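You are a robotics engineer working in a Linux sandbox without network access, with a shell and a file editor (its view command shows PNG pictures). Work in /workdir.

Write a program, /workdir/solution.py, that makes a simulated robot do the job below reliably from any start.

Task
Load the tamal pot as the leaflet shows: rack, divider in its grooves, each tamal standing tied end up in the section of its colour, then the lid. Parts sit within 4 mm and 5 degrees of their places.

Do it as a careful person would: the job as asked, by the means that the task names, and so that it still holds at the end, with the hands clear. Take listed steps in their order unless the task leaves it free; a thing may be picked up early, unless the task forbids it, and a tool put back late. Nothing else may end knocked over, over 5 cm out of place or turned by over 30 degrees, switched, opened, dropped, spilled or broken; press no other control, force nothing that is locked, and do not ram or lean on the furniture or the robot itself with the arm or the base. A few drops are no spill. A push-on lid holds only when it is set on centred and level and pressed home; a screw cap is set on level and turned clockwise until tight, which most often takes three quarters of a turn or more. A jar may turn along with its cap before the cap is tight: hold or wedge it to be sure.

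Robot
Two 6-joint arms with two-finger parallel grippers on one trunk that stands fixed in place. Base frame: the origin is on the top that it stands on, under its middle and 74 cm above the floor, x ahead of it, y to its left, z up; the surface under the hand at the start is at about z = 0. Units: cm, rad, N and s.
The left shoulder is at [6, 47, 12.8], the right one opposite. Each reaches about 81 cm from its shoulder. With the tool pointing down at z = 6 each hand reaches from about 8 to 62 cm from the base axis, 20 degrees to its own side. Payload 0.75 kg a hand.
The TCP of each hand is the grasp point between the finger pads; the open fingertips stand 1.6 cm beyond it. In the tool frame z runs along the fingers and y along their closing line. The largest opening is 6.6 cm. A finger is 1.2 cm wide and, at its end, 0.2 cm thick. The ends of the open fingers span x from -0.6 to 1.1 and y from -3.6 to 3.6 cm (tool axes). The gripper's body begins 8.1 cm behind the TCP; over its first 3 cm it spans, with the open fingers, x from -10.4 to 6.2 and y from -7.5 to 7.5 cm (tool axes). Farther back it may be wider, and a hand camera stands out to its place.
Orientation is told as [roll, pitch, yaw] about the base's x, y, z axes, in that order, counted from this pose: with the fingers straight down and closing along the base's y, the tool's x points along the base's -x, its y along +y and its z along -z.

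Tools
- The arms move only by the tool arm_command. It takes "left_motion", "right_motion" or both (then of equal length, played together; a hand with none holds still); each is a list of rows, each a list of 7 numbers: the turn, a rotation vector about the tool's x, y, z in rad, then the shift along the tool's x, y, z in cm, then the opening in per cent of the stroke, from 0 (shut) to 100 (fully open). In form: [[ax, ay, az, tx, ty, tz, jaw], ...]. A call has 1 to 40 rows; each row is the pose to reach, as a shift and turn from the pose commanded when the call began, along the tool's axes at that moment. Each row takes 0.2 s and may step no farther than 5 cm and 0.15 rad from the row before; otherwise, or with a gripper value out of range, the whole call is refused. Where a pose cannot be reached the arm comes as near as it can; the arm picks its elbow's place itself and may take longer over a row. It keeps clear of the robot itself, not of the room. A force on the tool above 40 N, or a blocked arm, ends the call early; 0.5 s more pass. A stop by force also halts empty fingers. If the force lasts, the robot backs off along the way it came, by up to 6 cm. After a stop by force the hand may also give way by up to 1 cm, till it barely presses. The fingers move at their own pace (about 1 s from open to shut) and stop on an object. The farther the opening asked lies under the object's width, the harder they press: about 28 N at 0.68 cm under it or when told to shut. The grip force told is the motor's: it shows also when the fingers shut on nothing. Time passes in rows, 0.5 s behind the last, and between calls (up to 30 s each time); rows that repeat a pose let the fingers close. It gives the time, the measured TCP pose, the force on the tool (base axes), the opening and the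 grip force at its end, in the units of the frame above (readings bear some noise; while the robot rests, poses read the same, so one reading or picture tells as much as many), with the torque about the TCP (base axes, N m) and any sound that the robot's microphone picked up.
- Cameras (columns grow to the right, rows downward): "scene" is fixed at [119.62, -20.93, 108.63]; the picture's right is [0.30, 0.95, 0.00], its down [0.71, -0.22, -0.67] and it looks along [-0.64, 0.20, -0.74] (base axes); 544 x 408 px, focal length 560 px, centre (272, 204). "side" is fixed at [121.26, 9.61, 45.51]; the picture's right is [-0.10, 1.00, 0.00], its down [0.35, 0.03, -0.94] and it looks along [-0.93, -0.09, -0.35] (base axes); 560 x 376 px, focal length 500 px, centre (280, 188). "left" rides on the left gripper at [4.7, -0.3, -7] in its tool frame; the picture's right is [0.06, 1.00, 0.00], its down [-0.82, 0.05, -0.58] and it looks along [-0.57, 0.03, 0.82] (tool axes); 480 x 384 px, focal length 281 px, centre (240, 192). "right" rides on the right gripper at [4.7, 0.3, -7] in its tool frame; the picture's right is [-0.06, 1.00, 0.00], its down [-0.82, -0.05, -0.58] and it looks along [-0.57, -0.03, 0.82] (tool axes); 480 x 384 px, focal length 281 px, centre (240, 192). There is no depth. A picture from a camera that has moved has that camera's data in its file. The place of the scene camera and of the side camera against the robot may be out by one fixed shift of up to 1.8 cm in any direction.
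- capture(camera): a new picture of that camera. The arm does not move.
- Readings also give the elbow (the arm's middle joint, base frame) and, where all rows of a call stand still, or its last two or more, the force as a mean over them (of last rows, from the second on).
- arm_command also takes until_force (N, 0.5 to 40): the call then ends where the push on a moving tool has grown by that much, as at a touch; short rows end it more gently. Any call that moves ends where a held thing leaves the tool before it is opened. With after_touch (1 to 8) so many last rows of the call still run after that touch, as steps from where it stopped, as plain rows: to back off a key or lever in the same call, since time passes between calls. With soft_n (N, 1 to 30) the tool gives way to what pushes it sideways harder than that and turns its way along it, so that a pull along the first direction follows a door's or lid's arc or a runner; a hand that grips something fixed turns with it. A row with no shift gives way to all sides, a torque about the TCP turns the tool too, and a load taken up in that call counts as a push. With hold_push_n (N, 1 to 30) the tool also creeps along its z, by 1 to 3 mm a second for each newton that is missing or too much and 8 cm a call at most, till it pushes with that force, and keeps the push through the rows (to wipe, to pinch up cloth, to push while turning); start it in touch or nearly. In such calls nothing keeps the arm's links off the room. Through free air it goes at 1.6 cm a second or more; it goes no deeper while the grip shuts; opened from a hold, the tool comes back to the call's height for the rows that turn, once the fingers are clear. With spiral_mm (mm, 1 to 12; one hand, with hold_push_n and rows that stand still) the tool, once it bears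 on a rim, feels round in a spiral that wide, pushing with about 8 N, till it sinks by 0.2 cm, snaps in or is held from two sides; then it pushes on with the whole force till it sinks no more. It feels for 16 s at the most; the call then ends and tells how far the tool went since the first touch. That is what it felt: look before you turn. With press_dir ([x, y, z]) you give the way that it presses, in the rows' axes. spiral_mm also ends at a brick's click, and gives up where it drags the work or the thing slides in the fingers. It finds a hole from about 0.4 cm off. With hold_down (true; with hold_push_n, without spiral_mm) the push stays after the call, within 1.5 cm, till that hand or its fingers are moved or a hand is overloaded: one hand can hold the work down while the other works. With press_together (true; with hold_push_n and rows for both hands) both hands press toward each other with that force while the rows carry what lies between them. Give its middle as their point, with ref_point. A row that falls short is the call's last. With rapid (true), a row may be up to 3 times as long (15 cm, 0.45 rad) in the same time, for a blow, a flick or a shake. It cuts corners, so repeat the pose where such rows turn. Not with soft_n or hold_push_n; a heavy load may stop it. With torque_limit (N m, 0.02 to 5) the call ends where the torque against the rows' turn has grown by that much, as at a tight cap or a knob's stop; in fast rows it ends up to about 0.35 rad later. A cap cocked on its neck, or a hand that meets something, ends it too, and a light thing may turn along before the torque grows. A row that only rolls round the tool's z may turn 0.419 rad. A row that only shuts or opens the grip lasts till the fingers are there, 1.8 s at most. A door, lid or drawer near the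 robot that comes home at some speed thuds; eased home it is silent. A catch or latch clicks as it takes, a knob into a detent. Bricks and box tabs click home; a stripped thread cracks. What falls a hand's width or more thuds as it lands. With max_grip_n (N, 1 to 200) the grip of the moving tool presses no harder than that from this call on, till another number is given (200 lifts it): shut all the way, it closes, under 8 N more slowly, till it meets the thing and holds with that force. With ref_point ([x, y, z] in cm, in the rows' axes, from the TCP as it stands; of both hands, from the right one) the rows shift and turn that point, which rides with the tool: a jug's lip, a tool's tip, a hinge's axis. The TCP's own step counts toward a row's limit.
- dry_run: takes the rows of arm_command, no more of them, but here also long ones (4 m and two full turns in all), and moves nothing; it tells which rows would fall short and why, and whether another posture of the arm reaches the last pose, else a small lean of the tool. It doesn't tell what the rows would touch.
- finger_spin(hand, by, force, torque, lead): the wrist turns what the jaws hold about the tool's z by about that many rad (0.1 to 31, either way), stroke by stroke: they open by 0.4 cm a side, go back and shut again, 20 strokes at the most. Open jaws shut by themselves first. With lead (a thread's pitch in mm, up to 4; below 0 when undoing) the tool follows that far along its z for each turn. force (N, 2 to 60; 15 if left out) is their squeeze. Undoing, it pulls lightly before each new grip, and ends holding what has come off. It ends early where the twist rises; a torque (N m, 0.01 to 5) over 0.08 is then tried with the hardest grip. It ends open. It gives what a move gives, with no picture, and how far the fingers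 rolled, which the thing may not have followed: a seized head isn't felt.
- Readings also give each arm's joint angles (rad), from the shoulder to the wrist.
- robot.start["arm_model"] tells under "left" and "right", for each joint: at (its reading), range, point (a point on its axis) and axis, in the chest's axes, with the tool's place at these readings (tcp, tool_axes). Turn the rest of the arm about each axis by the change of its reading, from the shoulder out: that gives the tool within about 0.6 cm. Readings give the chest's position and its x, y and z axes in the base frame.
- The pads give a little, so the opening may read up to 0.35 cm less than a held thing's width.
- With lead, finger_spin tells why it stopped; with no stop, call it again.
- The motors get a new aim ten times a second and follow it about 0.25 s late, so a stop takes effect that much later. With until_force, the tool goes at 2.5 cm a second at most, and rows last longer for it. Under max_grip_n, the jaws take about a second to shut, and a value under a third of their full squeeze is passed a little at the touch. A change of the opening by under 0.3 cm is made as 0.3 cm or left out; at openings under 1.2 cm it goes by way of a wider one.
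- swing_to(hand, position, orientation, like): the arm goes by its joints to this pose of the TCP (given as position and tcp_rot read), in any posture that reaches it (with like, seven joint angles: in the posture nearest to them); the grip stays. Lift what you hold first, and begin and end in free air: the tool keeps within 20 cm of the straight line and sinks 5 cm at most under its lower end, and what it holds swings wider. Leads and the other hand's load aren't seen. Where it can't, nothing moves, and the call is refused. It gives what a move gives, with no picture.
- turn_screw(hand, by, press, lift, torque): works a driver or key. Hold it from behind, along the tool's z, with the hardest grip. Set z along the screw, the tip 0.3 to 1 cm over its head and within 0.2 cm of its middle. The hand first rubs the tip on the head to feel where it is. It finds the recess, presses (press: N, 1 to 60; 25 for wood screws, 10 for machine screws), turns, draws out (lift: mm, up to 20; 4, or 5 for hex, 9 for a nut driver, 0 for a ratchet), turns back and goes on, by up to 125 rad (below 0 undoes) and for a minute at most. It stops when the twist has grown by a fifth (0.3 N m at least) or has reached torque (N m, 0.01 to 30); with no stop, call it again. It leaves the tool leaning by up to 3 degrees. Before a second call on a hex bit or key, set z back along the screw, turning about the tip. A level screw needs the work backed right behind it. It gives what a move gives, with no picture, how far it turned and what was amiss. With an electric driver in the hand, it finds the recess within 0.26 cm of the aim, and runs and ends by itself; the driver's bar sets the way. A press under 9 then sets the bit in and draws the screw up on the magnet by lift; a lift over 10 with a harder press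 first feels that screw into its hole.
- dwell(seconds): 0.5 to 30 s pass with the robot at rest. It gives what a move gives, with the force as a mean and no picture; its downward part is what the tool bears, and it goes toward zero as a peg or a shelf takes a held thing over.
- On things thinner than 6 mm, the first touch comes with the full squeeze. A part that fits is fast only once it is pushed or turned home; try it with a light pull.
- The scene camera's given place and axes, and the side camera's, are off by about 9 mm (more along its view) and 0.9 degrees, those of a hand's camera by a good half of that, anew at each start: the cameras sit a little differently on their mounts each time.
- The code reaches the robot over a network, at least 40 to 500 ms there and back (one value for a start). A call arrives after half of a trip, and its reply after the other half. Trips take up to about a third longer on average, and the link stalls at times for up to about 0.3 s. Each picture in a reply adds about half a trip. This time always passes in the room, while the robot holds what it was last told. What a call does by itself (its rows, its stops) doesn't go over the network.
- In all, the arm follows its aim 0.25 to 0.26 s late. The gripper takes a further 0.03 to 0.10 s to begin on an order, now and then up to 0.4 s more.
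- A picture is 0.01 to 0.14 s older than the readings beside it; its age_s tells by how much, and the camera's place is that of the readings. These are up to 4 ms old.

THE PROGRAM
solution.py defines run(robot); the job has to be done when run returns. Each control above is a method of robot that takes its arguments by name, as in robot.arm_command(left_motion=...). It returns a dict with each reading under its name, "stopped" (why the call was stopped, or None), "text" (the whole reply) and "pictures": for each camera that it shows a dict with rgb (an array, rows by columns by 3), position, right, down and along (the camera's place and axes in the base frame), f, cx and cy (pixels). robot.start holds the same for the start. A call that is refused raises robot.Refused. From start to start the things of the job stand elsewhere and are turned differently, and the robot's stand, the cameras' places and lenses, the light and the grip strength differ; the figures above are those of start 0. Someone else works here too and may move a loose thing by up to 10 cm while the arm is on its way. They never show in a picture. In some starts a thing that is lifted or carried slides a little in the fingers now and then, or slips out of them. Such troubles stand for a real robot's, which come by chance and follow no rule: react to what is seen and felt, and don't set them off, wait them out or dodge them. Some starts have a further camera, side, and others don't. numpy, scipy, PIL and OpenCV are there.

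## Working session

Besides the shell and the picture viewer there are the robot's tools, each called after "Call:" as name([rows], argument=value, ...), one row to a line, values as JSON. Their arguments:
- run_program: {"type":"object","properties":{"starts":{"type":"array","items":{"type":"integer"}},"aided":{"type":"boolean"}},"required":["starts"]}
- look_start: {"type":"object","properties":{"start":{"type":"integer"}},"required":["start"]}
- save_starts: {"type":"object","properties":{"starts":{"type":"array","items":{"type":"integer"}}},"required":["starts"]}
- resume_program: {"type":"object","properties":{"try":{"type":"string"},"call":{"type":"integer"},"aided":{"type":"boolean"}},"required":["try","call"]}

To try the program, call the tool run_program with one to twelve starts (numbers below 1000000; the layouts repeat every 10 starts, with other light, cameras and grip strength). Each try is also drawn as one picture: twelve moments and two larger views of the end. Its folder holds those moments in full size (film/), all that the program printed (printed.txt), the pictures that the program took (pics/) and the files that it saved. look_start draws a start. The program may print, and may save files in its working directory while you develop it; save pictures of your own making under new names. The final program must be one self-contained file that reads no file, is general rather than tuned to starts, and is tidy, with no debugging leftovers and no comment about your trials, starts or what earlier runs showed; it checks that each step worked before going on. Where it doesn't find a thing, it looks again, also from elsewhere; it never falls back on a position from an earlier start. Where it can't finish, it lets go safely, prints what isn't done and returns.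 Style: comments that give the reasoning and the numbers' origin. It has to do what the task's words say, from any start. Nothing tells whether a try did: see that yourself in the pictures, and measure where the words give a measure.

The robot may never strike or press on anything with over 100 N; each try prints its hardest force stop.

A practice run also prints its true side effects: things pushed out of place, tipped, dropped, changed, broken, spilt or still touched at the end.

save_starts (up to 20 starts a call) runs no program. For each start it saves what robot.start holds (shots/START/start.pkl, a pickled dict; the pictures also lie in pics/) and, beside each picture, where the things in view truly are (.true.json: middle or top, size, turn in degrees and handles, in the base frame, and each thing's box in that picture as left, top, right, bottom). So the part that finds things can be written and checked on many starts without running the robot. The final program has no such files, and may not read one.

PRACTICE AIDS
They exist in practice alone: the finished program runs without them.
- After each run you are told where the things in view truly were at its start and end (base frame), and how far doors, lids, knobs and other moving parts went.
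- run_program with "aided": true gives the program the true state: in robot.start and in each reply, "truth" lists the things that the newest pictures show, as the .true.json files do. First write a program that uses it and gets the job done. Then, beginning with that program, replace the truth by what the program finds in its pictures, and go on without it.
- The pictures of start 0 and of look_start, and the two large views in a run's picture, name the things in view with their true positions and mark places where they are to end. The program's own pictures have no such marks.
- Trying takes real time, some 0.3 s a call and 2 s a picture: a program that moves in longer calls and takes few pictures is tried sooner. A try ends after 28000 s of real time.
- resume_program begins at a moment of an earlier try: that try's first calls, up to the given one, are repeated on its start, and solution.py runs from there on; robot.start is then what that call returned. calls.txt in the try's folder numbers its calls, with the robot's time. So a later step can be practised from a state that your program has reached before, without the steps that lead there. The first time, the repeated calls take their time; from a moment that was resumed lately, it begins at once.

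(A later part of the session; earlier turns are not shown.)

```bash
cd /workdir && cat src/p1_geom.py src/p2_state.py
```

```text
import collections
import contextlib
import functools
import itertools

import cv2
import numpy as np
from scipy import ndimage
from scipy.spatial.transform import Rotation

UP = np.array([0.0, 0.0, 1.0])
FINGERS_DOWN = np.diag([-1.0, 1.0, -1.0])   # the tool's axes at roll, pitch and yaw 0
BOARD = 1.2                                 # height of the work board's top


class Failed(Exception):
    """A step did not work; it may be begun anew."""


class Missing(Exception):
    """A thing has been looked for everywhere in vain."""


# ---------------------------------------------------------------- geometry

def turn(v):
    """Rotation matrix of a rotation vector."""
    return cv2.Rodrigues(np.asarray(v, float))[0]


def turn_z(degrees):
    return turn(UP * np.radians(degrees))


def turn_vector(R):
    return Rotation.from_matrix(R).as_rotvec()


def heading(degrees):
    return turn_z(degrees)[:, 0]


def bearing(v):
    return np.degrees(np.arctan2(v[1], v[0]))


def wrap(degrees, period=360.0):
    return (degrees + period / 2) % period - period / 2


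def norm(v):
    return np.linalg.norm(v, axis=-1)


def unit(v):
    return v / np.maximum(norm(v), 1e-9)[..., None]


class Pose:
    """Axes R (as columns) and origin t; a @ b chains two poses, a(points) maps points."""

    def __init__(self, R=np.eye(3), t=(0, 0, 0)):
        self.R, self.t = np.array(R, float), np.array(t, float)

    def __matmul__(self, other):
        return Pose(self.R @ other.R, self(other.t))

    def __call__(self, points):
        return np.asarray(points, float) @ self.R.T + self.t

    def inverse(self):
        return Pose(self.R.T, -self.R.T @ self.t)

    def shifted(self, by):
        return Pose(self.R, self.t + by)

    def swung(self, by, point):
        """The pose turned by a rotation vector about a point of the room."""
        return Pose(t=point) @ Pose(turn(by)) @ self.shifted(-point)

    def toward(self, other, part):
        """The pose that part of the way to another."""
        return Pose(self.R @ turn(turn_vector(self.R.T @ other.R) * part), self.t + (other.t - self.t) * part)

    @property
    def yaw(self):
        return bearing(self.R[:, 0])

    @property
    def tilt(self):
        return np.degrees(np.arccos(np.clip(self.R[2, 2], -1, 1)))


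def grid(*lines):
    """All points with one coordinate from each line."""
    return np.stack(np.meshgrid(*lines, indexing="ij"), axis=-1).reshape(-1, len(lines)).astype(float)


def passes(eye, points, balls, beyond=False):
    """Which sight lines to the points, or on beyond them, meet one of the balls (x, y, z, radius)."""
    along = unit(points - eye) @ (balls[:, :3] - eye).T
    meets = (norm(balls[:, :3] - eye) ** 2 - along ** 2 < balls[:, 3] ** 2) & (along > 0)
    return np.any(meets & (beyond | (along < norm(points - eye)[:, None])), axis=1)


def nearest_rotation(M):
    u, _, vt = np.linalg.svd(M)
    return u @ vt


def tool_axes(yaw, lean):
    """Fingers down and leaning toward the heading yaw; the closing line stays level."""
    return turn_z(yaw) @ turn([0, -np.radians(lean), 0]) @ FINGERS_DOWN


def tool_reading(reply, side):
    R = Rotation.from_euler("xyz", reply[side + "_tcp_rot"]).as_matrix()
    return Pose(R @ FINGERS_DOWN, reply[side + "_position"])


class Chain:
    """An arm's six joints (the robot lists a seventh that never turns), from its own model."""
    JOINTS = [0, 1, 3, 4, 5, 6]

    def __init__(self, start, side):
        model = start["arm_model"][side]
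        chest = Pose(nearest_rotation(np.array(start["chest axes"]).T), start["chest position"])
        self.at = np.array(model["at"])[self.JOINTS]
        self.low, self.high = np.array(model["range"])[self.JOINTS].T
        self.points = chest(np.array(model["point"])[self.JOINTS])
        self.axes = unit(np.array(model["axis"])[self.JOINTS] @ chest.R.T)
        self.tool = chest @ Pose(nearest_rotation(np.array(model["tool_axes"]).T), model["tcp"])
        self.shoulder, self.wrist = self.points[1], self.tool.inverse()(self.points[4])
        self.length = norm(self.points[2] - self.points[1]) + norm(self.points[4] - self.points[2])

    def forward(self, q):
        """The tool's pose, and each joint's place and axis."""
        R, t = np.eye(3), np.zeros(3)
        points, axes = np.empty((6, 3)), np.empty((6, 3))
        for j in range(6):
            points[j], axes[j] = R @ self.points[j] + t, R @ self.axes[j]
            R = R @ turn(self.axes[j] * (q[j] - self.at[j]))
            t = points[j] - R @ self.points[j]
        return Pose(R, t) @ self.tool, points, axes

    def inverse(self, pose, q):
        """Joint angles near q that reach the pose, or None. A radian weighs as much as the hand's 20 cm."""
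        for _ in range(30):
            now, points, axes = self.forward(q)
            miss = np.r_[pose.t - now.t, 20 * turn_vector(pose.R @ now.R.T)]
            if np.abs(miss).max() < 0.005:
                return q
            J = np.vstack([np.cross(axes, now.t - points).T, 20 * axes.T])
            step = np.linalg.solve(J.T @ J + 0.2 * np.eye(6), J.T @ miss)
            q = np.clip(q + step * min(1, 0.5 / np.abs(step).max()), self.low, self.high)
        return None


# ---------------------------------------------------------------- what is known, and how well

class Belief:
    """One Gaussian over all unknowns: the joints' errors, the cameras' seats and the things' poses.

    Every picture refines it (an iterated Kalman filter), so looking at a thing of known shape
    both finds that thing and calibrates the arm that carries the camera.
    """

    def __init__(self):
        self.x, self.P = np.zeros(0), np.zeros((0, 0))

    def add(self, spread):
        block = slice(len(self.x), len(self.x) + len(spread))
        self.x, self.P = np.pad(self.x, (0, len(spread))), np.pad(self.P, (0, len(spread)))
        self.forget(block, spread)
        return block

    def forget(self, block, spread):
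        self.x[block], self.P[block], self.P[:, block] = 0, 0, 0
        self.P[block, block] = np.diag(np.square(spread))

    def fade(self, block, keep, spread):
        """Let a block drift: it keeps that share of its value and tends toward the given spread."""
        self.x[block] *= keep
        self.P[block] *= keep
        self.P[:, block] *= keep
        self.P[block, block] += np.diag(np.square(spread)) * (1 - keep ** 2)


def spread_of(shift, tilt, yaw):
    """Spreads of a pose from cm (one number, or x, y and z) and degrees."""
    return np.r_[np.broadcast_to(shift, 3), np.radians([tilt, tilt, yaw])]


class Frame:
    """An uncertain pose in the room, or on its parent: a hand or another frame."""

    def __init__(self, belief, pose, spread, parent=None):
        self.belief, self.block = belief, belief.add(spread)
        self.seat(pose, spread, parent)

    def seat(self, pose, spread, parent=None):
        self.guess, self.parent = pose, parent
        self.belief.forget(self.block, spread)

    def reorient(self, R, spread):
        """Take these axes, and keep what is known of the place."""
        self.guess = Pose(R, self.guess.t)
        self.belief.forget(slice(self.block.start + 3, self.block.stop), spread[3:])

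    def loosen(self, spread):
        self.belief.P[self.block, self.block] += np.diag(np.square(spread))

    @property
    def local(self):
        x = self.belief.x[self.block]
        return Pose(turn(x[3:]) @ self.guess.R, self.guess.t + x[:3])

    @property
    def pose(self):
        return self.locate()[0]

    def locate(self):
        """The pose in the room, and the twist (turn, shift at the origin) that each unknown gives it."""
        above, twists = self.parent.locate() if self.parent else (Pose(), np.zeros((6, len(self.belief.x))))
        pose = above @ self.local
        twists[:, self.block] = np.block([[np.zeros((3, 3)), above.R], [above.R, np.cross(pose.t, above.R.T).T]])
        return pose, twists


class Hand:
    """Where a hand truly is, given its motors' readings q.

    The tool lies up to 6 degrees from where it is read. That is modelled per joint as a fixed
    offset, a sag that grows with the weight's lever, and a rest that holds only near one posture.
    """
    OFFSET = np.radians([1.0, 1.5, 1.5, 2.0, 2.0, 2.0])
    SAG = np.radians([0.01, 0.02, 0.03, 0.08, 0.08, 0.01])      # per cm of lever
    REST = np.radians([0.12, 0.15, 0.2, 0.4, 0.4, 0.3])

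    def __init__(self, belief, start, side):
        self.belief, self.side, self.chain = belief, side, Chain(start, side)
        self.offset, self.sag, self.rest = (belief.add(s) for s in (self.OFFSET, self.SAG, self.REST))
        self.q = self.chain.at
        self.read(start)
        self.mount = tool_reading(start, side).inverse() @ camera_reading(start["pictures"][side])
        # The camera sits about 3.3 mm and a third of a degree off its given place, in each axis.
        self.camera = Frame(belief, self.mount, spread_of(0.35, 0.35, 0.35), self)

    def read(self, reply):
        self.gap = reply[self.side + "_finger_gap"]
        self.follow(tool_reading(reply, self.side), np.array(reply[self.side + "_joint angles"])[Chain.JOINTS])

    def follow(self, tool, q):
        """Take the angles from the tool's reading, which has more digits than theirs."""
        exact = self.chain.inverse(tool, q)
        q = q if exact is None else exact
        self.belief.fade(self.rest, np.exp(-norm(q - self.q) / 2.0), self.REST)
        self.q = q

    def levers(self, q):
        """Gravity's lever about each joint; the weight is taken to lie at the last joint."""
        _, points, axes = self.chain.forward(q)
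        return np.sum(np.cross(points[5] - points, -UP) * axes, axis=1)

    def errors(self, q):
        x = self.belief.x
        return x[self.offset] + x[self.sag] * self.levers(q) + x[self.rest]

    def locate(self):
        pose, points, axes = self.chain.forward(self.q + self.errors(self.q))
        per_joint = np.vstack([axes.T, np.cross(points, axes).T])
        twists = np.zeros((6, len(self.belief.x)))
        twists[:, self.offset] = twists[:, self.rest] = per_joint
        twists[:, self.sag] = per_joint * self.levers(self.q)
        return pose, twists

    @property
    def pose(self):
        return self.locate()[0]

    def angles_for(self, pose, near):
        """The motor readings at which the tool truly has this pose, or None."""
        q = self.chain.inverse(pose, near)
        return None if q is None else q - self.errors(q - self.errors(q))


def camera_reading(data):
    return Pose(nearest_rotation(np.array([data["right"], data["down"], data["along"]]).T), data["position"])
```

```bash
cd /workdir && cat src/p3_shapes.py
```

```text
# ---------------------------------------------------------------- the things' shapes

# How a piece of outline shows. For the steps, "inside" is the side away from its outward vector.
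# A husk has an edge and patches of its colour; for these two, the colour's number is added.
ANY, DARK, BRIGHT, REDDISH, GREENISH, LINE, HUSK_EDGE, DOT, HUSK = 0, 1, 2, 3, 4, 5, 6, 9, 10
COLOURS = ("green", "red", "pink")          # the leaflet's order; also anticlockwise round the pot


class Outline:
    """Points of a thing's outline with their tangent, outward vector, kind and the curve they belong to."""

    def __init__(self, curves):
        self.points, self.tangents, self.outward = (
            np.vstack([np.broadcast_to(c[k], c[0].shape) for c in curves]) for k in range(3))
        self.kind = np.concatenate([np.full(len(c[0]), c[3]) for c in curves])
        self.curve = np.concatenate([np.full(len(c[0]), i) for i, c in enumerate(curves)])

    def keep(self, mask):
        for name, value in vars(self).items():
            setattr(self, name, value[mask])
        return self


def ring(radius, z, angles):
    a = np.radians(angles)
    return np.c_[radius * np.cos(a), radius * np.sin(a), np.full(len(a), z)]


def arc(radius, z, count, out, up, kind, start=0.0, end=360.0):
    """A level arc; its outward vector has the parts out (radial) and up."""
    angles = start + (end - start) * (np.arange(count) + 0.5) / count
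    return ring(radius, z, angles), ring(1, 0, angles + 90), ring(out, up, angles), kind


def stroke(a, b, count, outward, kind):
    a, b = np.array(a, float), np.array(b, float)
    return a + (b - a) * (np.arange(count)[:, None] + 0.5) / count, b - a, np.array(outward, float), kind


def dots(points, kind=DOT):
    return np.array(points, float), np.array([1.0, 0, 0]), np.array([0, 1.0, 0]), kind


def flanks(eye, radius, low, high, count, kind):
    """The two sides of an upright cylinder, as seen from the eye."""
    half = np.degrees(np.arccos(min(1.0, radius / norm(eye[:2]))))
    sides = [heading(bearing(eye) + sign * half) for sign in (-1, 1)]
    return [stroke(radius * s + low * UP, radius * s + high * UP, count, s, kind) for s in sides]


def facing(eye, radius):
    """The span of bearings in which the outer side of an upright cylinder faces the eye."""
    half = np.degrees(np.arccos(min(1.0, radius / norm(eye[:2]))))
    return bearing(eye) - half, bearing(eye) + half


class Thing:
    """A thing of known shape. Its origin is the middle of its foot.

    Its dimensions were measured once from hand-camera pictures; where it stands is never assumed.
    TUBES (radius, bottom, top), DISCS (radius, height) and PLATES (bearing, length, height) lie
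    just inside its surface and tell what it hides from view. BULK (x, y, top, radius) lists
    upright cylinders that cover it, for the arms to avoid.
    """
    TUBES = DISCS = PLATES = BULK = ()
    SYMMETRY = 0.0          # the turn after which it looks the same; 0 for a round thing
    SPAN = 7.0              # how far out the marks lie that show its turn
    GIRTH = 6.0             # two things' middles stand at least the sum of this apart
    GROUND = BOARD
    ROUGH = 0.04            # how far its true outline strays from the one drawn here
    SCORE, SHARE = 0.3, 0.45    # the least that a true sighting reaches in the search and in the fit

    def __init__(self, name):
        self.name, self.frame = name, None
        self.origin = None      # the pose that it was last taken from

    @property
    def pose(self):
        return self.frame.pose

    def cylinders(self, pose):
        """Upright cylinders in the room that cover it at that pose."""
        bulk = np.array(self.BULK)
        return np.c_[pose(bulk[:, :3]) + UP * bulk[:, 3:] * np.sin(np.radians(pose.tilt)), bulk[:, 3]]

    def first_hit(self, eye, rays):
        """At what multiple of each ray from the eye this thing is met; infinite where it is missed."""
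        first = np.full(len(rays), np.inf)

        def meet(s, within):
            s = np.nan_to_num(s, nan=-1.0, posinf=-1.0, neginf=-1.0)
            np.minimum(first, s, out=first, where=(s > 0) & within(eye + s[:, None] * rays))

        with np.errstate(divide="ignore", invalid="ignore"):
            for radius, low, high in self.TUBES:
                a, b = np.sum(rays[:, :2] ** 2, axis=1), rays[:, :2] @ eye[:2]
                root = np.sqrt(b ** 2 - a * (eye[:2] @ eye[:2] - radius ** 2))
                for s in ((-b - root) / a, (-b + root) / a):
                    meet(s, lambda at: (at[:, 2] > low) & (at[:, 2] < high))
            for radius, z in self.DISCS:
                meet((z - eye[2]) / rays[:, 2], lambda at: norm(at[:, :2]) < radius)
            for angle, length, high in self.PLATES:
                along, across = heading(angle), heading(angle + 90)
                meet(-(eye @ across) / (rays @ across),
                     lambda at: (at @ along > 0) & (at @ along < length) & (at[:, 2] > 0) & (at[:, 2] < high))
        return first

    def hides(self, eye, points):
        return (1 - self.first_hit(eye, points - eye)) * norm(points - eye) > 0.3


# A step on the way into the pot: the height of the part's foot in the pot's frame, its shift (cm) and
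# tilt (degrees) away from the fingers, the radius of its circling, whether it is counted from the
# rack's post instead of the seat, and whether the cameras check it.
Stage = collections.namedtuple("Stage", "height shift tilt circle on_post watched", defaults=(0, 0, 0, False, True))


class Part(Thing):
    """A thing that goes into the pot, and how it is handled."""
    PINCH = HOLD_YAW = None     # the point between the pads, and the hand's heading, in its own frame
    HOLD_TURNS = range(0, 360, 15)      # turns of that grip which are as good
    LEANS = (15, 25, 35, 45)    # of the hand, the best first
    GAPS = OPENING = None       # the fingers' least and greatest gap on it, and their gap on the way there and back
    FORCE = 200.0               # no limit
    HOVER, LIFT = 4.5, 2.5      # straight down onto it from above its top, and straight up with it
    STAGES = ()                 # the first is clear of all in the way, the last just above its seat
    ATTEMPTS = 10               # at going through them, before it is put back
    REST = None                 # its foot's height in the pot's frame when it is home
    HANG = 0.4                  # it has caught on something if it stays that far above a stage
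    AIM, PLAY = 0.18, 0.22      # how near to its line it is brought before it sinks, and before the fingers open
    PAD = np.array([0.4, 0.0, 0.4])     # the point of the tool's frame that is brought to PINCH: the pads' middle

    def hold(self, turned, lean, pinch):
        R = tool_axes(self.HOLD_YAW, lean)
        return Pose(turn_z(turned)) @ Pose(R, pinch - R @ self.PAD)

    def holds(self):
        """Tool poses in its frame, each with its cost."""
        for turned, (rank, lean) in itertools.product(self.HOLD_TURNS, enumerate(self.LEANS)):
            yield self.hold(turned, lean, self.PINCH), 0.1 * rank

    def hover(self, pose, hold):
        """The tool's pose drawn up from a hold, in the plane of its fingers, till their tips are above the part."""
        tool = pose @ hold
        way = UP - tool.R[:, 1] * tool.R[2, 1]
        return tool.shifted(way / way[2] * max(self.HOVER, self.cylinders(pose)[:, 2].max() + 2.4 - tool.t[2]))

    def opening(self, hold):
        return self.OPENING

    def seats(self, yaw, hold):
        """Its right poses in the pot's frame, for a part that now has that yaw there."""
        return [Pose(turn_z(yaw + by), self.REST * UP) for by in (0, -60, 60)]

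    def is_home(self, pose):
        """The task allows 4 mm and 5 degrees; a little is left for the measuring error."""
        return norm(pose.t[:2]) < 0.34 and abs(pose.t[2] - self.REST) < 0.3 and pose.tilt < 3


class Pot(Thing):
    """x points to the middle of the green band; the grooves lie midway between the bands."""
    SYMMETRY = 360.0
    HEIGHT, BEAD, BEAD_Z, FLOOR = 11.5, 8.93, 11.44, 0.4
    BAND_R, BAND_LOW, BAND_HIGH, BAND_HALF = 8.49, 9.05, 11.29, 45.1
    TUBES = ((8.65, 0.0, 11.5),)
    BULK = [(*p, 1.0) for p in ring(9.4, 11.6, np.arange(0, 360, 10))] + [(x, y, 10.5, 2) for x in (-2, 2) for y in (-10, 10)]

    def outline(self, eye):
        curves = [arc(self.BEAD, self.BEAD_Z, 60, 1, 0, ANY)]
        for k, colour in enumerate(COLOURS):
            kind = GREENISH if colour == "green" else REDDISH
            start, end = 120 * k - self.BAND_HALF, 120 * k + self.BAND_HALF
            curves += [arc(self.BAND_R, self.BAND_HIGH, 18, 0, 1, kind, start, end),
                       arc(self.BAND_R, self.BAND_LOW, 18, 0, -1, kind, start, end)]
            for angle, side in ((start, -90), (end, 90)):
                at = self.BAND_R * heading(angle)
                curves.append(stroke(at + (self.BAND_LOW + 0.3) * UP, at + (self.BAND_HIGH - 0.3) * UP, 4,
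                                     heading(angle + side), kind))
        outline = Outline(curves)
        # A band shows only from well inside its wall's plane.
        square_on = np.sum(unit(eye - outline.points) * -unit(outline.points * [1, 1, 0]), axis=1) > 0.15
        return outline.keep(square_on | (outline.curve == 0))


class Rack(Part):
    SYMMETRY = 60.0
    DECK, RADIUS, POST, HEIGHT = 2.64, 7.78, 0.4, 12.5
    HOLES = (2.17, 4.19, 6.21)      # rings of 6, 12 and 18
    TUBES, DISCS = ((0.38, 2.6, 12.4),), ((7.6, 2.55),)
    BULK = ((0, 0, DECK, RADIUS), (0, 0, HEIGHT, POST))
    PINCH, HOLD_YAW, GAPS, OPENING = (0, 0, 11.0), 0, (0.5, 0.95), 3.2
    STAGES, REST, PLAY = (Stage(12.8), Stage(6.5), Stage(1.4)), Pot.FLOOR, 0.13

    def outline(self, eye):
        holes = [ring(r, self.DECK, np.arange(0, 360, 60 / (k + 1))) for k, r in enumerate(self.HOLES)]
        return Outline([dots(np.vstack(holes)), arc(self.RADIUS, self.DECK, 30, 1, 0, ANY)]
                       + flanks(eye, self.POST, 6.0, self.HEIGHT - 0.5, 6, ANY))


class Divider(Part):
    """x runs along a vane."""
    SYMMETRY, GIRTH = 120.0, 2.0
    LENGTH, VANE, HUB, HEIGHT = 8.46, 7.4, 0.88, 9.2
    TUBES, PLATES = ((0.8, 0.0, 9.15),), tuple((a, 8.35, 7.3) for a in (0, 120, 240))
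    BULK = [(0, 0, HEIGHT, HUB)] + [(*p, 0.6) for r in range(2, 9) for p in ring(r, 7.4, (0, 120, 240))]
    # Flat pads on a vane fix its turn, which the round hub would not.
    PINCH, HOLD_YAW, HOLD_TURNS, LEANS = (2.3, 0, 6.7), 180, (0, 120, 240), (25, 30, 20, 35, 15)
    GAPS, OPENING = (0.04, 0.35), 2.2
    # The hub meets the post at 12.9, the vanes meet the rim at 11.5 and the grooves at 9.95, each with about
    # 1.2 mm of play, which is the arm's own scatter. It circles onto the post and into the grooves. At the
    # rim it dips the two far vanes in first, leans them on the wall, and so brings the near one in.
    STAGES = (Stage(13.8, -0.04, on_post=True), Stage(12.35, -0.04, circle=0.1, on_post=True),
              Stage(12.2, -0.25, 4, watched=False), Stage(11.25, -0.25, 4), Stage(11.25, 0.3, 4, watched=False),
              Stage(10.7, 0.15), Stage(9.0, circle=0.1), Stage(4.2))
    REST, AIM = Pot.FLOOR + Rack.DECK, 0.09

    def seats(self, yaw, hold):
        return [Pose(turn_z(groove), self.REST * UP) for groove in (60, 180, 300)]

    def is_home(self, pose):
        return super().is_home(pose) and abs(wrap(pose.yaw - 60, 120)) < 3

    def outline(self, eye):
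        curves = [dots([self.HEIGHT * UP]), arc(self.HUB, self.HEIGHT, 10, 1, 0, BRIGHT)]
        curves += flanks(eye, self.HUB, self.VANE + 0.2, self.HEIGHT - 0.3, 3, ANY)
        for angle in (0, 120, 240):
            way, across = heading(angle), heading(angle + 90)
            face = 0.1 * across * np.sign(eye @ across)
            tip = self.LENGTH * way
            curves += [stroke(1.2 * way + self.VANE * UP, tip + self.VANE * UP, 12, across, LINE),
                       stroke(tip + 0.3 * UP, tip + (self.VANE - 0.3) * UP, 8, way, ANY),
                       stroke(way + face, tip + face, 8, -UP, ANY)]
        return Outline(curves)


class Lid(Part):
    FLANGE, FLANGE_Z, FOOT, SHOULDER, SHOULDER_Z = 8.82, 1.17, 8.14, 7.61, 4.08
    KNOB, KNOB_LOW, HEIGHT = 1.48, 6.12, 7.42
    TUBES, DISCS = ((7.8, 1.2, 2.5), (7.5, 2.5, 4.0), (1.2, 6.2, 7.3)), ((7.5, 3.95), (4.0, 5.0), (1.2, 7.3))
    BULK = ((0, 0, SHOULDER_Z + 0.4, FLANGE), (0, 0, 5.4, 5.5), (0, 0, HEIGHT, KNOB))
    # A flat hand reaches far with the upper arm held high.
    PINCH, HOLD_YAW, LEANS, GAPS, OPENING = (0, 0, 6.8), 0, (50, 55, 45, 60, 35, 25), (2.55, 3.4), 5.0
    STAGES, REST = (Stage(14.8), Stage(12.2)), 10.53

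    def outline(self, eye):
        near = facing(eye, self.KNOB)
        return Outline([arc(self.FLANGE, self.FLANGE_Z, 48, 1, 0, ANY),
                        arc(self.FOOT, self.FLANGE_Z, 48, 1, 0, ANY),
                        arc(self.SHOULDER, self.SHOULDER_Z, 48, 1, 0, ANY),
                        arc(self.KNOB, self.KNOB_LOW, 8, 1, -1, DARK, *near),
                        arc(self.KNOB, self.HEIGHT, 10, 1, 1, DARK, near[1], near[0] + 360)]
                       + flanks(eye, self.KNOB, self.KNOB_LOW + 0.2, self.HEIGHT - 0.2, 3, DARK))


class Tamal(Part):
    """x runs along the wider side. All sections are rounded boxes of the same proportions."""
    SYMMETRY, SPAN, GIRTH, ROUGH, SCORE, SHARE = 180.0, 0.5, 1.3, 0.09, 0.22, 0.38
    HEIGHT, FRILL, TIE, TIE_Z, SLIM = 10.1, 1.05, 0.85, 9.0, np.array([1.0, 0.85, 1.0])
    PROFILE = ((0.0, 1.5), (0.8, 1.66), (2.5, 1.7), (4.5, 1.65), (6.0, 1.6), (7.0, 1.48), (7.6, 1.34), (8.8, 0.87))
    POCKET = 2.0            # how deep it stands in the tray
    TUBES, DISCS = ((1.25, 0.3, 6.8), (0.7, 6.8, 10.0)), ((1.05, 10.1), (1.2, 6.6))
    BULK = [(0, 0, z, 1.7) for z in (1.5, 3.5, 5.5, 7.5)] + [(0, 0, 10.3, 1.35)]
    # The fingertips take its shoulder across the wider side, which leaves room for its neighbours in
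    # a row. The force stays below the 7 N that dent food.
    PINCH, PAD = (0, 0, 8.25), np.array([0.45, 0.0, 1.25])
    HOLD_YAW, HOLD_TURNS, LEANS = 90, (0, 180), (15, 20, 10, 25, 30, 0, 35)
    GAPS, OPENING, FORCE, HOVER, LIFT = (1.7, 3.8), 3.8, 6.5, 3.5, 11.5
    # Down in the pot, its neighbours and their mirror images confuse its outline, so it goes by feel there.
    STAGES, ATTEMPTS, REST, HANG = (Stage(14.6), Stage(4.3, watched=False)), 3, Divider.REST, 0.8
    # The leaflet's row of three, from the section's middle line; about 5 mm from each other and the vanes.
    SLOTS = ((4.62, -3.42), (3.9, 0.0), (4.62, 3.42))

    def __init__(self, colour):
        super().__init__(colour + " tamal")
        self.colour, self.number = colour, COLOURS.index(colour)
        self.section, self.slot = Pose(turn_z(120 * self.number)), None
        # The body's skin as a grid, by height and bearing, from PROFILE's heights and half widths.
        z = np.linspace(0, self.PROFILE[-1][0], 15)[:, None, None]
        section = ring(1, 0, np.arange(0, 360, 12))
        section *= self.SLIM * np.sum(np.abs(section) ** 2.6, axis=1, keepdims=True) ** (-1 / 2.6)
        self.skin = np.interp(z, *np.array(self.PROFILE).T) * section + z * UP
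        self.normals = unit(np.cross(np.roll(self.skin, -1, 1) - np.roll(self.skin, 1, 1), np.gradient(self.skin, axis=0)))

    def holds(self):
        yield from super().holds()
        # It is round enough to be taken at any turn, if need be.
        for turned, lean in itertools.product(range(0, 360, 30), (0, 15, 30, -15)):
            yield self.hold(turned, lean, self.PINCH), 6.0

    def rescue_holds(self):
        """Holds from all sides, with the fingertips well past its axis; its ends have to stay clear of the palm."""
        for turned, lean, height in itertools.product(range(0, 360, 45), range(-165, 181, 15), (8.25, 6.5, 4.5, 2.0)):
            hold = self.hold(turned, lean, height * UP) @ Pose(t=0.45 * UP)
            if hold.inverse()([0 * UP, self.HEIGHT * UP])[:, 2].min() > -4.8:
                yield hold, 1.0 * (turned % 180 > 0) + abs(height - 6) / 2

    def opening(self, hold):
        """The body is wider than the shoulder."""
        return self.OPENING if hold(self.PAD)[2] > 7.5 else self.OPENING + 1.2

    def seats(self, yaw, hold):
        """The fingers open across the row."""
        return [self.section @ Pose(turn_z(by - bearing(hold.R[:, 1])), (*self.slot, self.REST)) for by in (0, 180)]

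    def is_home(self, pose):
        miss = self.section.inverse()(pose.t) - (*self.slot, self.REST)
        return norm(miss[:2]) < 0.7 and abs(miss[2]) < 0.7 and pose.tilt < 6

    def outline(self, eye):
        skin, normals, edge = self.skin, self.normals, HUSK_EDGE + self.number
        square = np.sum(normals * (eye - skin), axis=-1)
        # The flanks lie where the skin turns away from the eye: going round it, or, seen end on, along it.
        curves = []
        for axis, sign in ((1, 1), (1, -1), (0, np.sign(eye[2]))):
            next_skin, next_normals, next_square = (np.roll(a, -1, axis) for a in (skin, normals, square))
            crossing = (sign * square < 0) & (sign * next_square >= 0)
            crossing[-1] &= bool(axis)
            part = (square[crossing] / (square - next_square)[crossing])[:, None]
            points = skin[crossing] + part * (next_skin - skin)[crossing]
            outward = normals[crossing] + part * (next_normals - normals)[crossing]
            curves.append((points, np.cross(outward, eye - points), outward, edge))
        rim, near = square[0] * np.sign(eye[2]) > 0.3 * norm(eye), bearing(eye)
        curves.append((skin[0, rim], np.cross(normals[0, rim], UP), normals[0, rim] - UP, edge))
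        for points, *rest in (arc(self.FRILL, self.HEIGHT, 12, 1, 1, edge),
                              arc(self.TIE, self.TIE_Z, 10, 0, 1, edge, near - 55, near + 55),
                              arc(self.TIE, self.TIE_Z + 0.27, 8, 0, -1, edge, near - 50, near + 50)):
            curves.append((points * self.SLIM, *rest))
        shown = square[2:-2, ::3] > 0.3 * square[2:-2].max(axis=1, keepdims=True).clip(0)
        curves.append(dots(skin[2:-2, ::3][shown][::2], HUSK + self.number))
        outline = Outline(curves)
        # The frill's edge doesn't show against the tamal's own husk.
        lost = (outline.curve == 4) & self.hides(eye, outline.points + 12 * unit(outline.points - eye))
        # Unless it is in a hand or in the pot, the tray may hide its foot.
        return outline.keep(~lost & (bool(self.frame and self.frame.parent) | (outline.points[:, 2] > self.POCKET)))


class Leaflet(Thing):
    """An A3 sheet that leans back from its lower edge; x points out of its face. It is only to be avoided."""
    SYMMETRY, SPAN, GIRTH, GROUND, ROUGH = 360.0, 21.0, 0.0, 0.0, 0.6
    TOP = np.array([-13.5, 0.0, 26.5])
    # Its drawings are dark ovals: place across and up the sheet, half width, half height.
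    DRAWINGS = ([(y, 22.0, 2.5, 3.0) for y in (-15, -5, 5, 15)] + [(y, 13.2, 2.5, 3.0) for y in (-15, -5, 5)]
                + [(-10, 5.0, 3.1, 3.8), (10, 4.7, 3.4, 3.4)])
    BULK = [(-13.5 * k / 5, y, 26.5 * k / 5, 2.0) for k in range(1, 6) for y in range(-21, 22, 3)]
    berth = 1.0     # it stands that much higher where a corner rests on the board

    def cylinders(self, pose):
        return super().cylinders(pose) + [0, 0, self.berth, 0]

    def outline(self, eye):
        sheet = np.array([[0, 1, 0], unit(self.TOP), [0, 0, 0]])
        left, right = -self.SPAN * sheet[0], self.SPAN * sheet[0]
        curves = [stroke(left + self.TOP, right + self.TOP, 12, self.TOP, BRIGHT)]
        curves += [stroke(end, end + self.TOP, 8, end, BRIGHT) for end in (left, right)]
        points, tangents, outward, _ = arc(1, 0, 6, 1, 0, DARK)
        for across, up, width, height in self.DRAWINGS:
            curves.append(((points * [width, height, 0] + [across, up, 0]) @ sheet, tangents @ sheet, outward @ sheet, DARK))
        outline = Outline(curves)
        return outline.keep(np.full(len(outline.points), unit(eye) @ np.cross(sheet[0], sheet[1]) > 0.35))


class Fingers(Thing):
    """The fingers' outline in the tool's frame: the hand camera's yardstick for its own seat."""
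    # Corners of the finger at +y, with y from its gripping face: the tip's two ends, then points up
    # the edge on the camera's side and up the far edge.
    TIP_NEAR, TIP_FAR, EDGE_NEAR, EDGE_FAR = (0.96, 0.0, 1.5), (-0.02, 0.0, 1.5), (1.61, 1.55, -1.5), (-1.62, 0.44, -2.9)
    TIP_THICK = 0.17

    def __init__(self, hand):
        super().__init__("fingers")
        self.frame = hand

    def corners(self, points, side):
        return (np.array(points, float) + [0, self.frame.gap / 2, 0]) * [1, side, 1]

    def outline(self, eye):
        curves = []
        for side in (-1, 1):
            near, far, up_near, up_far = self.corners([self.TIP_NEAR, self.TIP_FAR, self.EDGE_NEAR, self.EDGE_FAR], side)
            curves += [stroke(near + [0, side * self.TIP_THICK, 0], up_near, 14, (1, 0, 1), DARK),
                       stroke(near, far, 5, (0, -side, 0), DARK), stroke(far, up_far, 14, (0, -side, 0), DARK)]
        return Outline(curves)

    def solids(self):
        """Convex pieces that cover what the camera sees of the fingers."""
        blade = [self.TIP_NEAR, self.TIP_FAR, (0.96, 0.2, 1.5), (2.1, 2.7, -3.6), (2.1, 0.5, -3.6),
                 (-3.6, 0.9, -8.0), (-3.6, 6.0, -8.0), (0.0, 6.0, -6.0)]
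        knuckle = [(x, y, z) for x, z in ((2.75, -3.3), (3.1, -4.6), (0.0, -7.5)) for y in (0.55, 4.0)]
        return [self.corners(piece, side) for piece in (blade, knuckle) for side in (-1, 1)]
```

```bash
cd /workdir && cat src/p4_sight.py
```

```text
# ---------------------------------------------------------------- pictures

def sample(image, at):
    """Bilinear samples at pixel places (..., n, 2)."""
    at = np.asarray(at, np.float32)
    flat = at.reshape(-1, at.shape[-2], 2)
    values = cv2.remap(image, flat[..., 0], flat[..., 1], cv2.INTER_LINEAR, borderMode=cv2.BORDER_REPLICATE)
    return values.reshape(*at.shape[:-1], -1)


def blur(image, sigma):
    return cv2.GaussianBlur(image, (0, 0), sigma)


def step_strength(slope, kind):
    """How much a slope of (grey, blush, warmth) along the outward normal looks like that kind of step."""
    if kind == ANY:
        return norm(slope)
    channel, sign = {DARK: (0, 1), BRIGHT: (0, -1), REDDISH: (1, -1), GREENISH: (1, 1)}[kind]
    return sign * slope[..., channel]


Still = collections.namedtuple("Still", "pose")


class Picture:
    # Grey; blush, which is about zero on steel and on wood whatever the light's cast, above zero on
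    # red and pink and below on green; and warmth, which tells wood from steel.
    CHANNELS = np.array([[0.33, 0.34, 0.33], [0.85, -1.35, 0.5], [0.7, 0.0, -0.7]], np.float32)
    FAINT = 0.008       # the least slope per pixel that is not grain, with mid grey at 0.5

    def __init__(self, data, camera, fingers=None):
        self.camera, self.fingers = camera, fingers
        self.f, self.centre = data["f"], np.array([data["cx"], data["cy"]]) - 0.5
        self.rgb = data["rgb"].astype(np.float32) / 255
        self.size = np.array(self.rgb.shape[1::-1])
        self.channels = blur(self.rgb @ self.CHANNELS.T, 0.6) * np.float32(0.75 / np.percentile(self.rgb, 90))
        self.maps = {}

    def still(self):
        """Keep the picture good for searches after its camera has moved on."""
        self.clear(self.centre)
        self.camera = Still(self.camera.pose)
        return self

    def pixels(self, seen):
        """Pixel places of points in the camera's own frame."""
        return self.f * seen[..., :2] / np.maximum(seen[..., 2:], 0.3) + self.centre

    def project(self, points):
        return self.pixels(self.camera.pose.inverse()(points))

    def clear(self, at, margin=4):
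        """Which pixel places lie in the picture and off the fingers."""
        if "clear" not in self.maps:
            free = np.zeros(self.size[::-1], np.uint8)
            free[1:-1, 1:-1] = 1
            for solid in self.fingers.solids() if self.fingers else ():
                hull = cv2.convexHull(self.pixels(self.camera.local.inverse()(solid)).astype(np.int32))
                cv2.fillConvexPoly(free, hull, 0)
            self.maps["clear"] = cv2.erode(free, np.ones((2 * margin + 1,) * 2, np.uint8)) > 0
        return self.maps["clear"][self.cells(at)]

    def cells(self, at):
        column, row = np.moveaxis(np.clip(np.rint(at), 0, self.size - 1).astype(int), -1, 0)
        return row, column

    def husks(self):
        """For each husk, from 0 to 1: how much each pixel has its colour. Ratios of channels don't change with shade."""
        soft = blur(self.rgb, 1.0)
        # The second term undoes the cameras' squeeze of the highlights, which washes pink out.
        logs = np.log(soft + 0.02) - 0.4 * np.log(1.1 - soft)
        blush, warmth = logs @ self.CHANNELS[1], logs[..., 0] - logs[..., 2]
        # Wood, steel and paper have no blush, so theirs is the camera's tint.
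        plain = (np.abs(blush) < 0.18) & (warmth > 0) & (soft[..., 1] > 0.3)
        blush -= np.median(np.r_[blush[plain], np.zeros(2000)])
        # Typical blush and warmth: green -0.45 and 0.55, red 0.75 and 1.25, pink 0.4 and 0.5.
        deep = (blush + warmth / 2 - 0.92) / 2
        margins = np.minimum(-0.19 - blush, warmth / 2), np.minimum(blush - 0.3, deep), np.minimum(blush - 0.14, -deep)
        return np.clip(0.5 + np.array(margins) / 0.12, 0, 1)

    def moved(self, image, way):
        """The image as it is that many pixels away from each pixel."""
        return cv2.warpAffine(image, np.float32([[1, 0, -way[0]], [0, 1, -way[1]]]), self.size)

    def darkness(self, radius):
        """How much darker each pixel is than all that surrounds it at a little over that radius."""
        size = 2 * int(np.ceil(1.3 * radius + 1.5)) + 1
        if ("dark", size) not in self.maps:
            grey = blur(self.channels[..., 0], max(0.5, 0.3 * radius))
            around = cv2.morphologyEx(grey, cv2.MORPH_CLOSE, cv2.getStructuringElement(cv2.MORPH_ELLIPSE, (size, size)))
            self.maps["dark", size] = 1 - grey / (around + 1e-3)
        return self.maps["dark", size]

    def likeness(self, kind, direction, slack):
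        """From 0 to 255: an outline of that kind, with its normal in that sixteenth, passes within slack pixels."""
        if kind >= HUSK and (direction or slack):
            return self.likeness(kind, 0, 0)
        if (kind, direction, slack) not in self.maps:
            if "slopes" not in self.maps:
                soft = blur(self.channels, 0.7)
                self.maps["slopes"] = [cv2.Sobel(soft, -1, *d, scale=0.125) for d in ((1, 0), (0, 1))]
            c, s = heading(direction * 22.5)[:2].astype(np.float32)
            dx, dy = self.maps["slopes"]
            if kind >= HUSK:
                match = self.husks[kind - HUSK]
            elif kind == DOT:
                match = np.clip(self.darkness(direction) / 0.3, 0, 1)
            elif kind == LINE:
                sides = [self.moved(self.channels[..., 0], (k * c, k * s)) for k in (-2.5, 2.5)]
                ends = [self.moved(self.channels[..., 0], (-k * s, k * c)) for k in (-1.5, 1.5)]
                match = np.clip((np.minimum(*ends) - np.maximum(*sides)) / 0.05, 0, 1)
            elif kind >= HUSK_EDGE:
                inside, outside = (self.moved(self.husks[kind - HUSK_EDGE], (k * c, k * s)) for k in (-2.5, 1.5))
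                match = inside * (1 - outside)
            else:
                across, along = step_strength(c * dx + s * dy, kind), step_strength(c * dy - s * dx, kind)
                match = np.maximum(across, 0) ** 2 / (across ** 2 + 6 * along ** 2 + (1.5 * self.FAINT) ** 2)
            self.maps[kind, direction, slack] = cv2.dilate((255 * match + 0.5).astype(np.uint8), np.ones((2 * slack + 1,) * 2, np.uint8))
        return self.maps[kind, direction, slack]

    def find_edges(self, at, normals, kinds, reach):
        """For each place, the offset along its normal to the best edge of its kind, and that edge's strength."""
        offsets = np.arange(-reach - 2.5, reach + 2.6, 0.5)
        line = at[:, None] + offsets[None, :, None] * normals[:, None]
        beside = normals[:, None, ::-1] * [1, -1]
        profile = sum(sample(self.channels, line + k * beside) for k in (-1.5, 0, 1.5)) / 3
        slope = (profile[:, 7:-3] - profile[:, 3:-7]) / 2
        strength = np.zeros(slope.shape[:2])
        for kind in set(kinds):
            if kind == LINE:
                grey = profile[kinds == kind, :, 0]
                middle, left, right = grey[:, 5:-5], grey[:, :-10], grey[:, 10:]
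                strength[kinds == kind] = (middle - (left + right) / 2) / 2 * (middle > np.maximum(left, right))
            elif kind >= HUSK_EDGE:
                # A bright background bleeds into the husk's colour, so the step tells the edge's place.
                husk = sample(self.husks[kind - HUSK_EDGE], line[kinds == kind])[..., 0]
                leaves = husk[:, :-10] * (1 - 0.7 * husk[:, 8:-2])
                strength[kinds == kind] = (norm(slope[kinds == kind]) + self.FAINT) * leaves
            else:
                strength[kinds == kind] = step_strength(slope[kinds == kind], kind)
        offsets = offsets[6:-6]
        before, peak, after = strength[:, :-2], strength[:, 1:-1], strength[:, 2:]
        # Of several edges, a nearer one may be fainter.
        merit = np.where((peak >= before) & (peak > after), peak, 0) * np.exp(-(offsets / reach) ** 2)
        best = np.arange(len(at)), merit.argmax(axis=1)
        between = 0.25 * (before[best] - after[best]) / np.minimum(before[best] - 2 * peak[best] + after[best], -1e-9)
        return offsets[best[1]] + between, np.where(merit[best] > 0, peak[best], 0)

    def find_dots(self, at, radius):
        """The middle of the dark spot at each place, and how dark it is."""
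        darkness = self.darkness(np.median(radius))
        steps = np.linspace(-1, 1, 11)
        disc = np.array([p for p in itertools.product(steps, steps) if np.hypot(*p) <= 1])
        window = disc * (1.2 * radius + 2)[:, None, None]
        for _ in range(4):
            values = sample(darkness, at[:, None] + window)[..., 0]
            depth = values.max(axis=1)
            weight = np.maximum(values - 0.35 * depth[:, None], 0) + 1e-9
            at = at + np.einsum("nk,nkc->nc", weight, window) / weight.sum(axis=1)[:, None]
        return at, depth


class Sight:
    """Finds things in pictures by their outlines, and feeds what it measures to the belief."""
    HOLE = 0.35         # radius of the rack's holes, and about that of the hub's bore

    def __init__(self, belief, things, arms):
        self.belief, self.things, self.arms = belief, things, arms

    def hidden(self, picture, thing, points):
        """Which points lie behind the other things or behind an arm."""
        eye, hidden = picture.camera.pose.t, np.zeros(len(points), bool)
        for other in self.things:
            if other is not thing:
                into = other.pose.inverse()
                hidden |= other.hides(into(eye), into(points))
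        for arm in self.arms:
            if arm.fingers is not picture.fingers:
                hidden |= passes(eye, points, arm.balls(arm.hand.q, arm.hand.gap) * [1, 1, 1, 0.85])
        return hidden

    def visible(self, picture, thing, pose):
        """The part of the thing's outline, at that pose, which nothing known hides."""
        eye = pose.inverse()(picture.camera.pose.t)
        outline = thing.outline(eye)
        return outline.keep(~thing.hides(eye, outline.points) & ~self.hidden(picture, thing, pose(outline.points)))

    @staticmethod
    def drawn(picture, outline, pose):
        """The outline's pixel places, outward normals and depths."""
        seen = picture.camera.pose.inverse() @ pose
        points = seen(outline.points)
        at = picture.pixels(points)
        along = unit(picture.pixels(seen(outline.points + 0.01 * unit(outline.tangents))) - at)
        normals = along[:, ::-1] * [1, -1]
        outward = picture.pixels(seen(outline.points + 0.01 * outline.outward)) - at
        return at, normals * np.where(np.sum(normals * outward, axis=1) < 0, -1, 1)[:, None], points[:, 2]

    def scores(self, picture, thing, pose, shifts, slack):
        """How well the outline matches at each shift of that pose, from 0 to 1."""
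        outline = self.visible(picture, thing, pose)
        if not len(outline.points):
            return np.zeros(len(shifts))
        _, normals, depth = self.drawn(picture, outline, pose)
        slack = max(slack, min(3, int(thing.ROUGH * picture.f / max(np.median(depth), 1))))
        at = picture.project(pose(outline.points)[:, None] + shifts)
        clear = np.ones(at.shape[:2], bool) if thing is picture.fingers else picture.clear(at)
        rows, columns = picture.cells(at)
        directions = np.rint(np.degrees(np.arctan2(normals[:, 1], normals[:, 0])) / 22.5).astype(int)
        directions %= np.where(np.isin(outline.kind, (ANY, LINE)), 8, 16)
        sizes = np.clip(np.rint(self.HOLE * picture.f / np.maximum(depth, 1)), 1, 12).astype(int)
        directions = np.where(outline.kind < DOT, directions, sizes)
        match = np.zeros(clear.shape)
        for kind, direction in set(zip(outline.kind, directions)):
            i = (outline.kind == kind) & (directions == direction)
            match[i] = picture.likeness(kind, direction, slack)[rows[i], columns[i]] * clear[i] / 255
        # A few points that match by chance must not beat a whole outline.
        edge = outline.kind < HUSK
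        score = match[edge].sum(axis=0) / (clear[edge].sum(axis=0) + 0.15 * edge.sum() + 8)
        return score if edge.all() else score * (match[~edge].sum(axis=0) + 0.5) / (clear[~edge].sum(axis=0) + 1)

    def search(self, picture, thing, pose, reach, swing=0.0, coarse=False, taken=()):
        """The best match within reach (cm) and swing (degrees) of a standing pose: (score, pose)."""
        per_pixel = norm(pose.t - picture.camera.pose.t) / picture.f
        while True:
            slack = int(np.clip(np.ceil(reach / per_pixel / 25), 1, 4)) + (coarse and thing.SYMMETRY == 360)
            step = 1.5 * slack * per_pixel
            line = np.arange(-np.ceil(reach / step), np.ceil(reach / step) + 1) * step
            shifts = np.array([(x, y, 0) for x in line for y in line if np.hypot(x, y) <= reach + step])
            turn_step = np.degrees(1.3 * step / thing.SPAN)
            yaws = np.linspace(-swing, swing, 2 * int(np.ceil(swing / turn_step)) + 1)
            poses = [Pose(turn_z(yaw) @ pose.R, pose.t) for yaw in yaws]
            table = np.array([self.scores(picture, thing, p, shifts, slack) for p in poses])
            for other in taken:
                table[:, norm((pose.t + shifts - other.pose.t)[:, :2]) < thing.GIRTH + other.GIRTH] = 0
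            # Slack makes the top flat; its middle is the answer.
            i, j = np.unravel_index(table.argmax(), table.shape)
            near = (table >= 0.97 * table[i, j]) & (norm(shifts - shifts[j]) < 2.5 * step) \
                & (np.abs(np.arange(len(yaws)) - i) <= 2)[:, None]
            rows, columns = np.nonzero(near)
            pose = Pose(turn_z(yaws[rows].mean()) @ pose.R, pose.t + shifts[columns].mean(axis=0))
            if slack == 1 or coarse:
                return table[i, j], pose
            reach, swing = 3 * step, min(swing, 2 * turn_step)

    def scan(self, picture, thing, centre, reach, yaw=0.0, count=3):
        """The best separate matches of a standing thing anywhere within reach of a place, best first."""
        eye = picture.camera.pose.t
        tile = min(reach, 0.11 * norm(centre - eye) + 2)
        line = np.arange(-np.ceil(reach / tile), np.ceil(reach / tile) + 1) * 1.4 * tile
        places = np.array([(centre[0] + x, centre[1] + y, thing.GROUND) for x in line for y in line
                           if np.hypot(x, y) < reach + 0.3 * tile])
        at = picture.project(places + 4 * UP)
        edge = 0.7 * picture.f * tile / norm(places - eye)[:, None]
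        in_view = np.all((at > -edge) & (at < picture.size + edge), axis=1)
        taken = [other for other in self.things if other is not thing]
        found = [self.search(picture, thing, Pose(turn_z(yaw), place), tile, thing.SYMMETRY / 2, True, taken) for place in places[in_view]]
        found = sorted(found, key=lambda match: -match[0])[:2 * count]
        found = [self.search(picture, thing, pose, 0.15 * tile, min(thing.SYMMETRY, 60 / thing.SPAN), taken=taken)
                 for _, pose in found]
        best = []
        for score, pose in sorted(found, key=lambda match: -match[0]):
            if all(norm(pose.t - other.t) > 3 for _, other in best):
                best.append((score, pose))
        return best[:count]

    def best(self, pictures, thing, poses, shifts, slack, cost=0.0):
        """The best match in all pictures of one of the poses at one of the shifts: (score, pose).

        The cost, by pose and shift, decides between matches that are nearly as good.
        """
        table = np.mean([[self.scores(picture, thing, pose, shifts, slack) for pose in poses] for picture in pictures], axis=0)
        i, j = np.unravel_index((table * (1 - cost)).argmax(), table.shape)
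        return table[i, j], poses[i].shifted(shifts[j])

    def climb(self, pictures, thing, pose, slack):
        """Shift and turn a pose about its middle, in steps that suit the slack, as long as the match improves."""
        step = 0.15 * slack
        shifts = step * grid(*[range(-2, 3)] * 3)
        for _ in range(6):
            axes = pose.R.T[:2 + (thing.SPAN > 1 and thing.SYMMETRY > 0)]
            poses = [pose] + [pose.swung(axis * step / max(3.5, thing.SPAN), pose(thing.HEIGHT / 2 * UP)) for axis in (*axes, *-axes)]
            cost = 0.002 * (norm(shifts) / step + (np.arange(len(poses)) > 0)[:, None])
            before, (score, pose) = pose, self.best(pictures, thing, poses, shifts, slack, cost)
            if np.allclose(pose.t, before.t):
                break
        return score, pose

    def husk_poses(self, pictures, tamal, centre, reach):
        """Rough poses for a tamal in any attitude: along the space that all pictures show in its colour."""
        line, heights = np.arange(-reach, reach, 0.5), np.arange(0.5, 18, 0.5)
        cells = grid(centre[0] + line, centre[1] + line, heights)
        husk = np.array([picture.husks[tamal.number][picture.cells(picture.project(cells))] > 0.5 for picture in pictures])
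        some = np.flatnonzero(husk.sum(axis=0) >= 2)
        # A picture tells nothing of a cell that is hidden, or that lies before a known tamal of that colour.
        known = np.reshape([(*other.pose(z * UP), 2.2) for other in self.things for z in range(1, 11)
                            if other.name == tamal.name], (-1, 4))
        tells = np.array([picture.clear(picture.project(cells[some])) & ~self.hidden(picture, tamal, cells[some])
                          & ~passes(picture.camera.pose.t, cells[some], known, beyond=True) for picture in pictures])
        solid = np.zeros(len(cells), bool)
        solid[some] = (tells.sum(axis=0) >= 2) & np.all(husk[:, some] | ~tells, axis=0)
        labels = ndimage.label(ndimage.binary_dilation(solid.reshape(len(line), len(line), -1)))[0].ravel() * solid
        sizes = np.bincount(labels)
        for label in [k for k in np.argsort(-sizes) if k and sizes[k] > 25][:3]:
            lump = cells[labels == label]
            middle, longest = lump.mean(axis=0), np.linalg.eigh(np.cov(lump.T))[1][:, -1]
            for axis in (longest, -longest, UP):
                level = heading(bearing(axis) + 90)
                R, top = np.c_[level, np.cross(axis, level), axis], np.percentile((lump - middle) @ axis, 97)
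                # Either all of it shows, or only the tied end.
                yield from (Pose(R, middle - back * axis) for back in (4.5, tamal.HEIGHT - top))

    def fallen_poses(self, pictures, part):
        """Rough poses for a steel part that may have come to lie at any height below where it was last known."""
        last, line = part.pose, np.arange(-6, 6.1, 0.8)
        tilts = [np.radians(tilt) * heading(way) for tilt in (14, 28) for way in range(0, 360, 45)] + [0 * UP]
        for z in np.arange(last.t[2], 0, -1.2):
            level = Pose(turn_z(last.yaw), (*last.t[:2], z))
            poses = [level.swung(tilt, level(part.HEIGHT / 2 * UP)) for tilt in tilts]
            yield self.best(pictures, part, poses, grid(line, line, [0]), 4)[1]

    def hunt(self, pictures, part, centre, reach):
        """The best match of a part in any attitude, in pictures from several sides: (score, pose)."""
        rough = self.husk_poses(pictures, part, centre, reach) if isinstance(part, Tamal) else self.fallen_poses(pictures, part)
        matches = [(0.0, pose) for pose in (part.pose, part.origin, *rough) if pose]
        for slack, keep in ((4, 4), (2, 2), (1, 1)):
            matches = sorted((self.climb(pictures, part, pose, slack) for _, pose in matches), key=lambda match: -match[0])[:keep]
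        return matches[0]

    def measure(self, picture, thing, pose, reach):
        """Pair outline points with what is found within reach (pixels) of them."""
        outline = self.visible(picture, thing, pose)
        at, _, depth = self.drawn(picture, outline.keep(outline.kind < HUSK), pose)
        if thing is picture.fingers:
            outline.keep(np.all((at > 4) & (at < picture.size - 5), axis=1))
        else:
            outline.keep(picture.clear(at) & (depth > 1))
        at, normals, depth = self.drawn(picture, outline, pose)
        edge, dot = outline.kind != DOT, outline.kind == DOT
        found, good = at.copy(), np.zeros(len(at), bool)
        if edge.any():
            offset, strength = picture.find_edges(at[edge], normals[edge], outline.kind[edge], reach)
            found[edge] += offset[:, None] * normals[edge]
            good[edge] = strength > picture.FAINT
        if dot.any():
            found[dot], darkness = picture.find_dots(at[dot], self.HOLE * picture.f / depth[dot])
            good[dot] = darkness > 0.15
        # A dot is measured twice, along both axes of the picture.
        rows = np.r_[np.flatnonzero(good), np.flatnonzero(good & dot)]
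        normals[dot] = [1, 0]
        normals = normals[rows]
        normals[good.sum():] = [0, 1]
        return dict(thing=thing, points=outline.points[rows], found=found[rows], normals=normals,
                    curve=outline.curve[rows], dot=dot[rows], expected=len(at) + dot.sum(),
                    near=np.maximum(1.2, thing.ROUGH * picture.f / depth[rows]))

    def misses(self, picture, pairs):
        """The pixel misses of the pairs, and how each unknown would shrink them."""
        camera, camera_twists = picture.camera.locate()
        pose, twists = pairs["thing"].frame.locate()
        points = pose(pairs["points"])
        seen = camera.inverse()(points)
        normals = pairs["normals"]
        miss = np.sum((pairs["found"] - picture.pixels(seen)) * normals, axis=1)
        way = np.c_[normals, -np.sum(normals * seen[:, :2], axis=1) / seen[:, 2]] * picture.f / seen[:, 2:]
        way = way @ camera.R.T
        return miss, np.c_[np.cross(points, way), way] @ (twists - camera_twists)

    def fit(self, picture, thing, pose):
        """Update the belief from a thing's outline near that pose.

        Gives the share of the outline that matches, and by how many spreads the belief had to move.
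        """
        belief = self.belief
        prior, certainty = belief.x.copy(), np.linalg.inv(belief.P)
        for reach, tolerance in ((5.0, 4.0), (3.0, 1.5), (2.0, 1.0)):
            pairs = self.measure(picture, thing, pose, reach)
            if len(pairs["points"]) < 9:
                return 0.0, 0.0
            for iteration in range(4):
                miss, J = self.misses(picture, pairs)
                # The guess may lie far from the belief, so at first no pair counts as an outlier.
                trust = np.ones(len(miss)) if reach == 5.0 and iteration == 0 else 1 / (1 + (miss / tolerance) ** 2) ** 2
                weight = trust / np.where(pairs["dot"], 0.4, 0.6) ** 2
                A = certainty + J.T @ (weight[:, None] * J)
                b = certainty @ (prior - belief.x) + J.T @ (weight * miss)
                # Blur shifts a whole edge alike, by some 0.4 pixels: many points on it don't average that out.
                for curve in set(pairs["curve"][~pairs["dot"]]):
                    w = weight * (pairs["curve"] == curve)
                    common = 1 / (w.sum() + 1 / 0.4 ** 2)
                    A -= common * np.outer(w @ J, w @ J)
                    b -= common * (w @ J) * (w @ miss)
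                belief.x += np.linalg.solve(A, b)
            pose = thing.pose
        belief.P = np.linalg.inv(A)
        share = np.sum(np.abs(self.misses(picture, pairs)[0]) < pairs["near"]) / (pairs["expected"] + 4)
        return share, np.sqrt((belief.x - prior) @ certainty @ (belief.x - prior))
```

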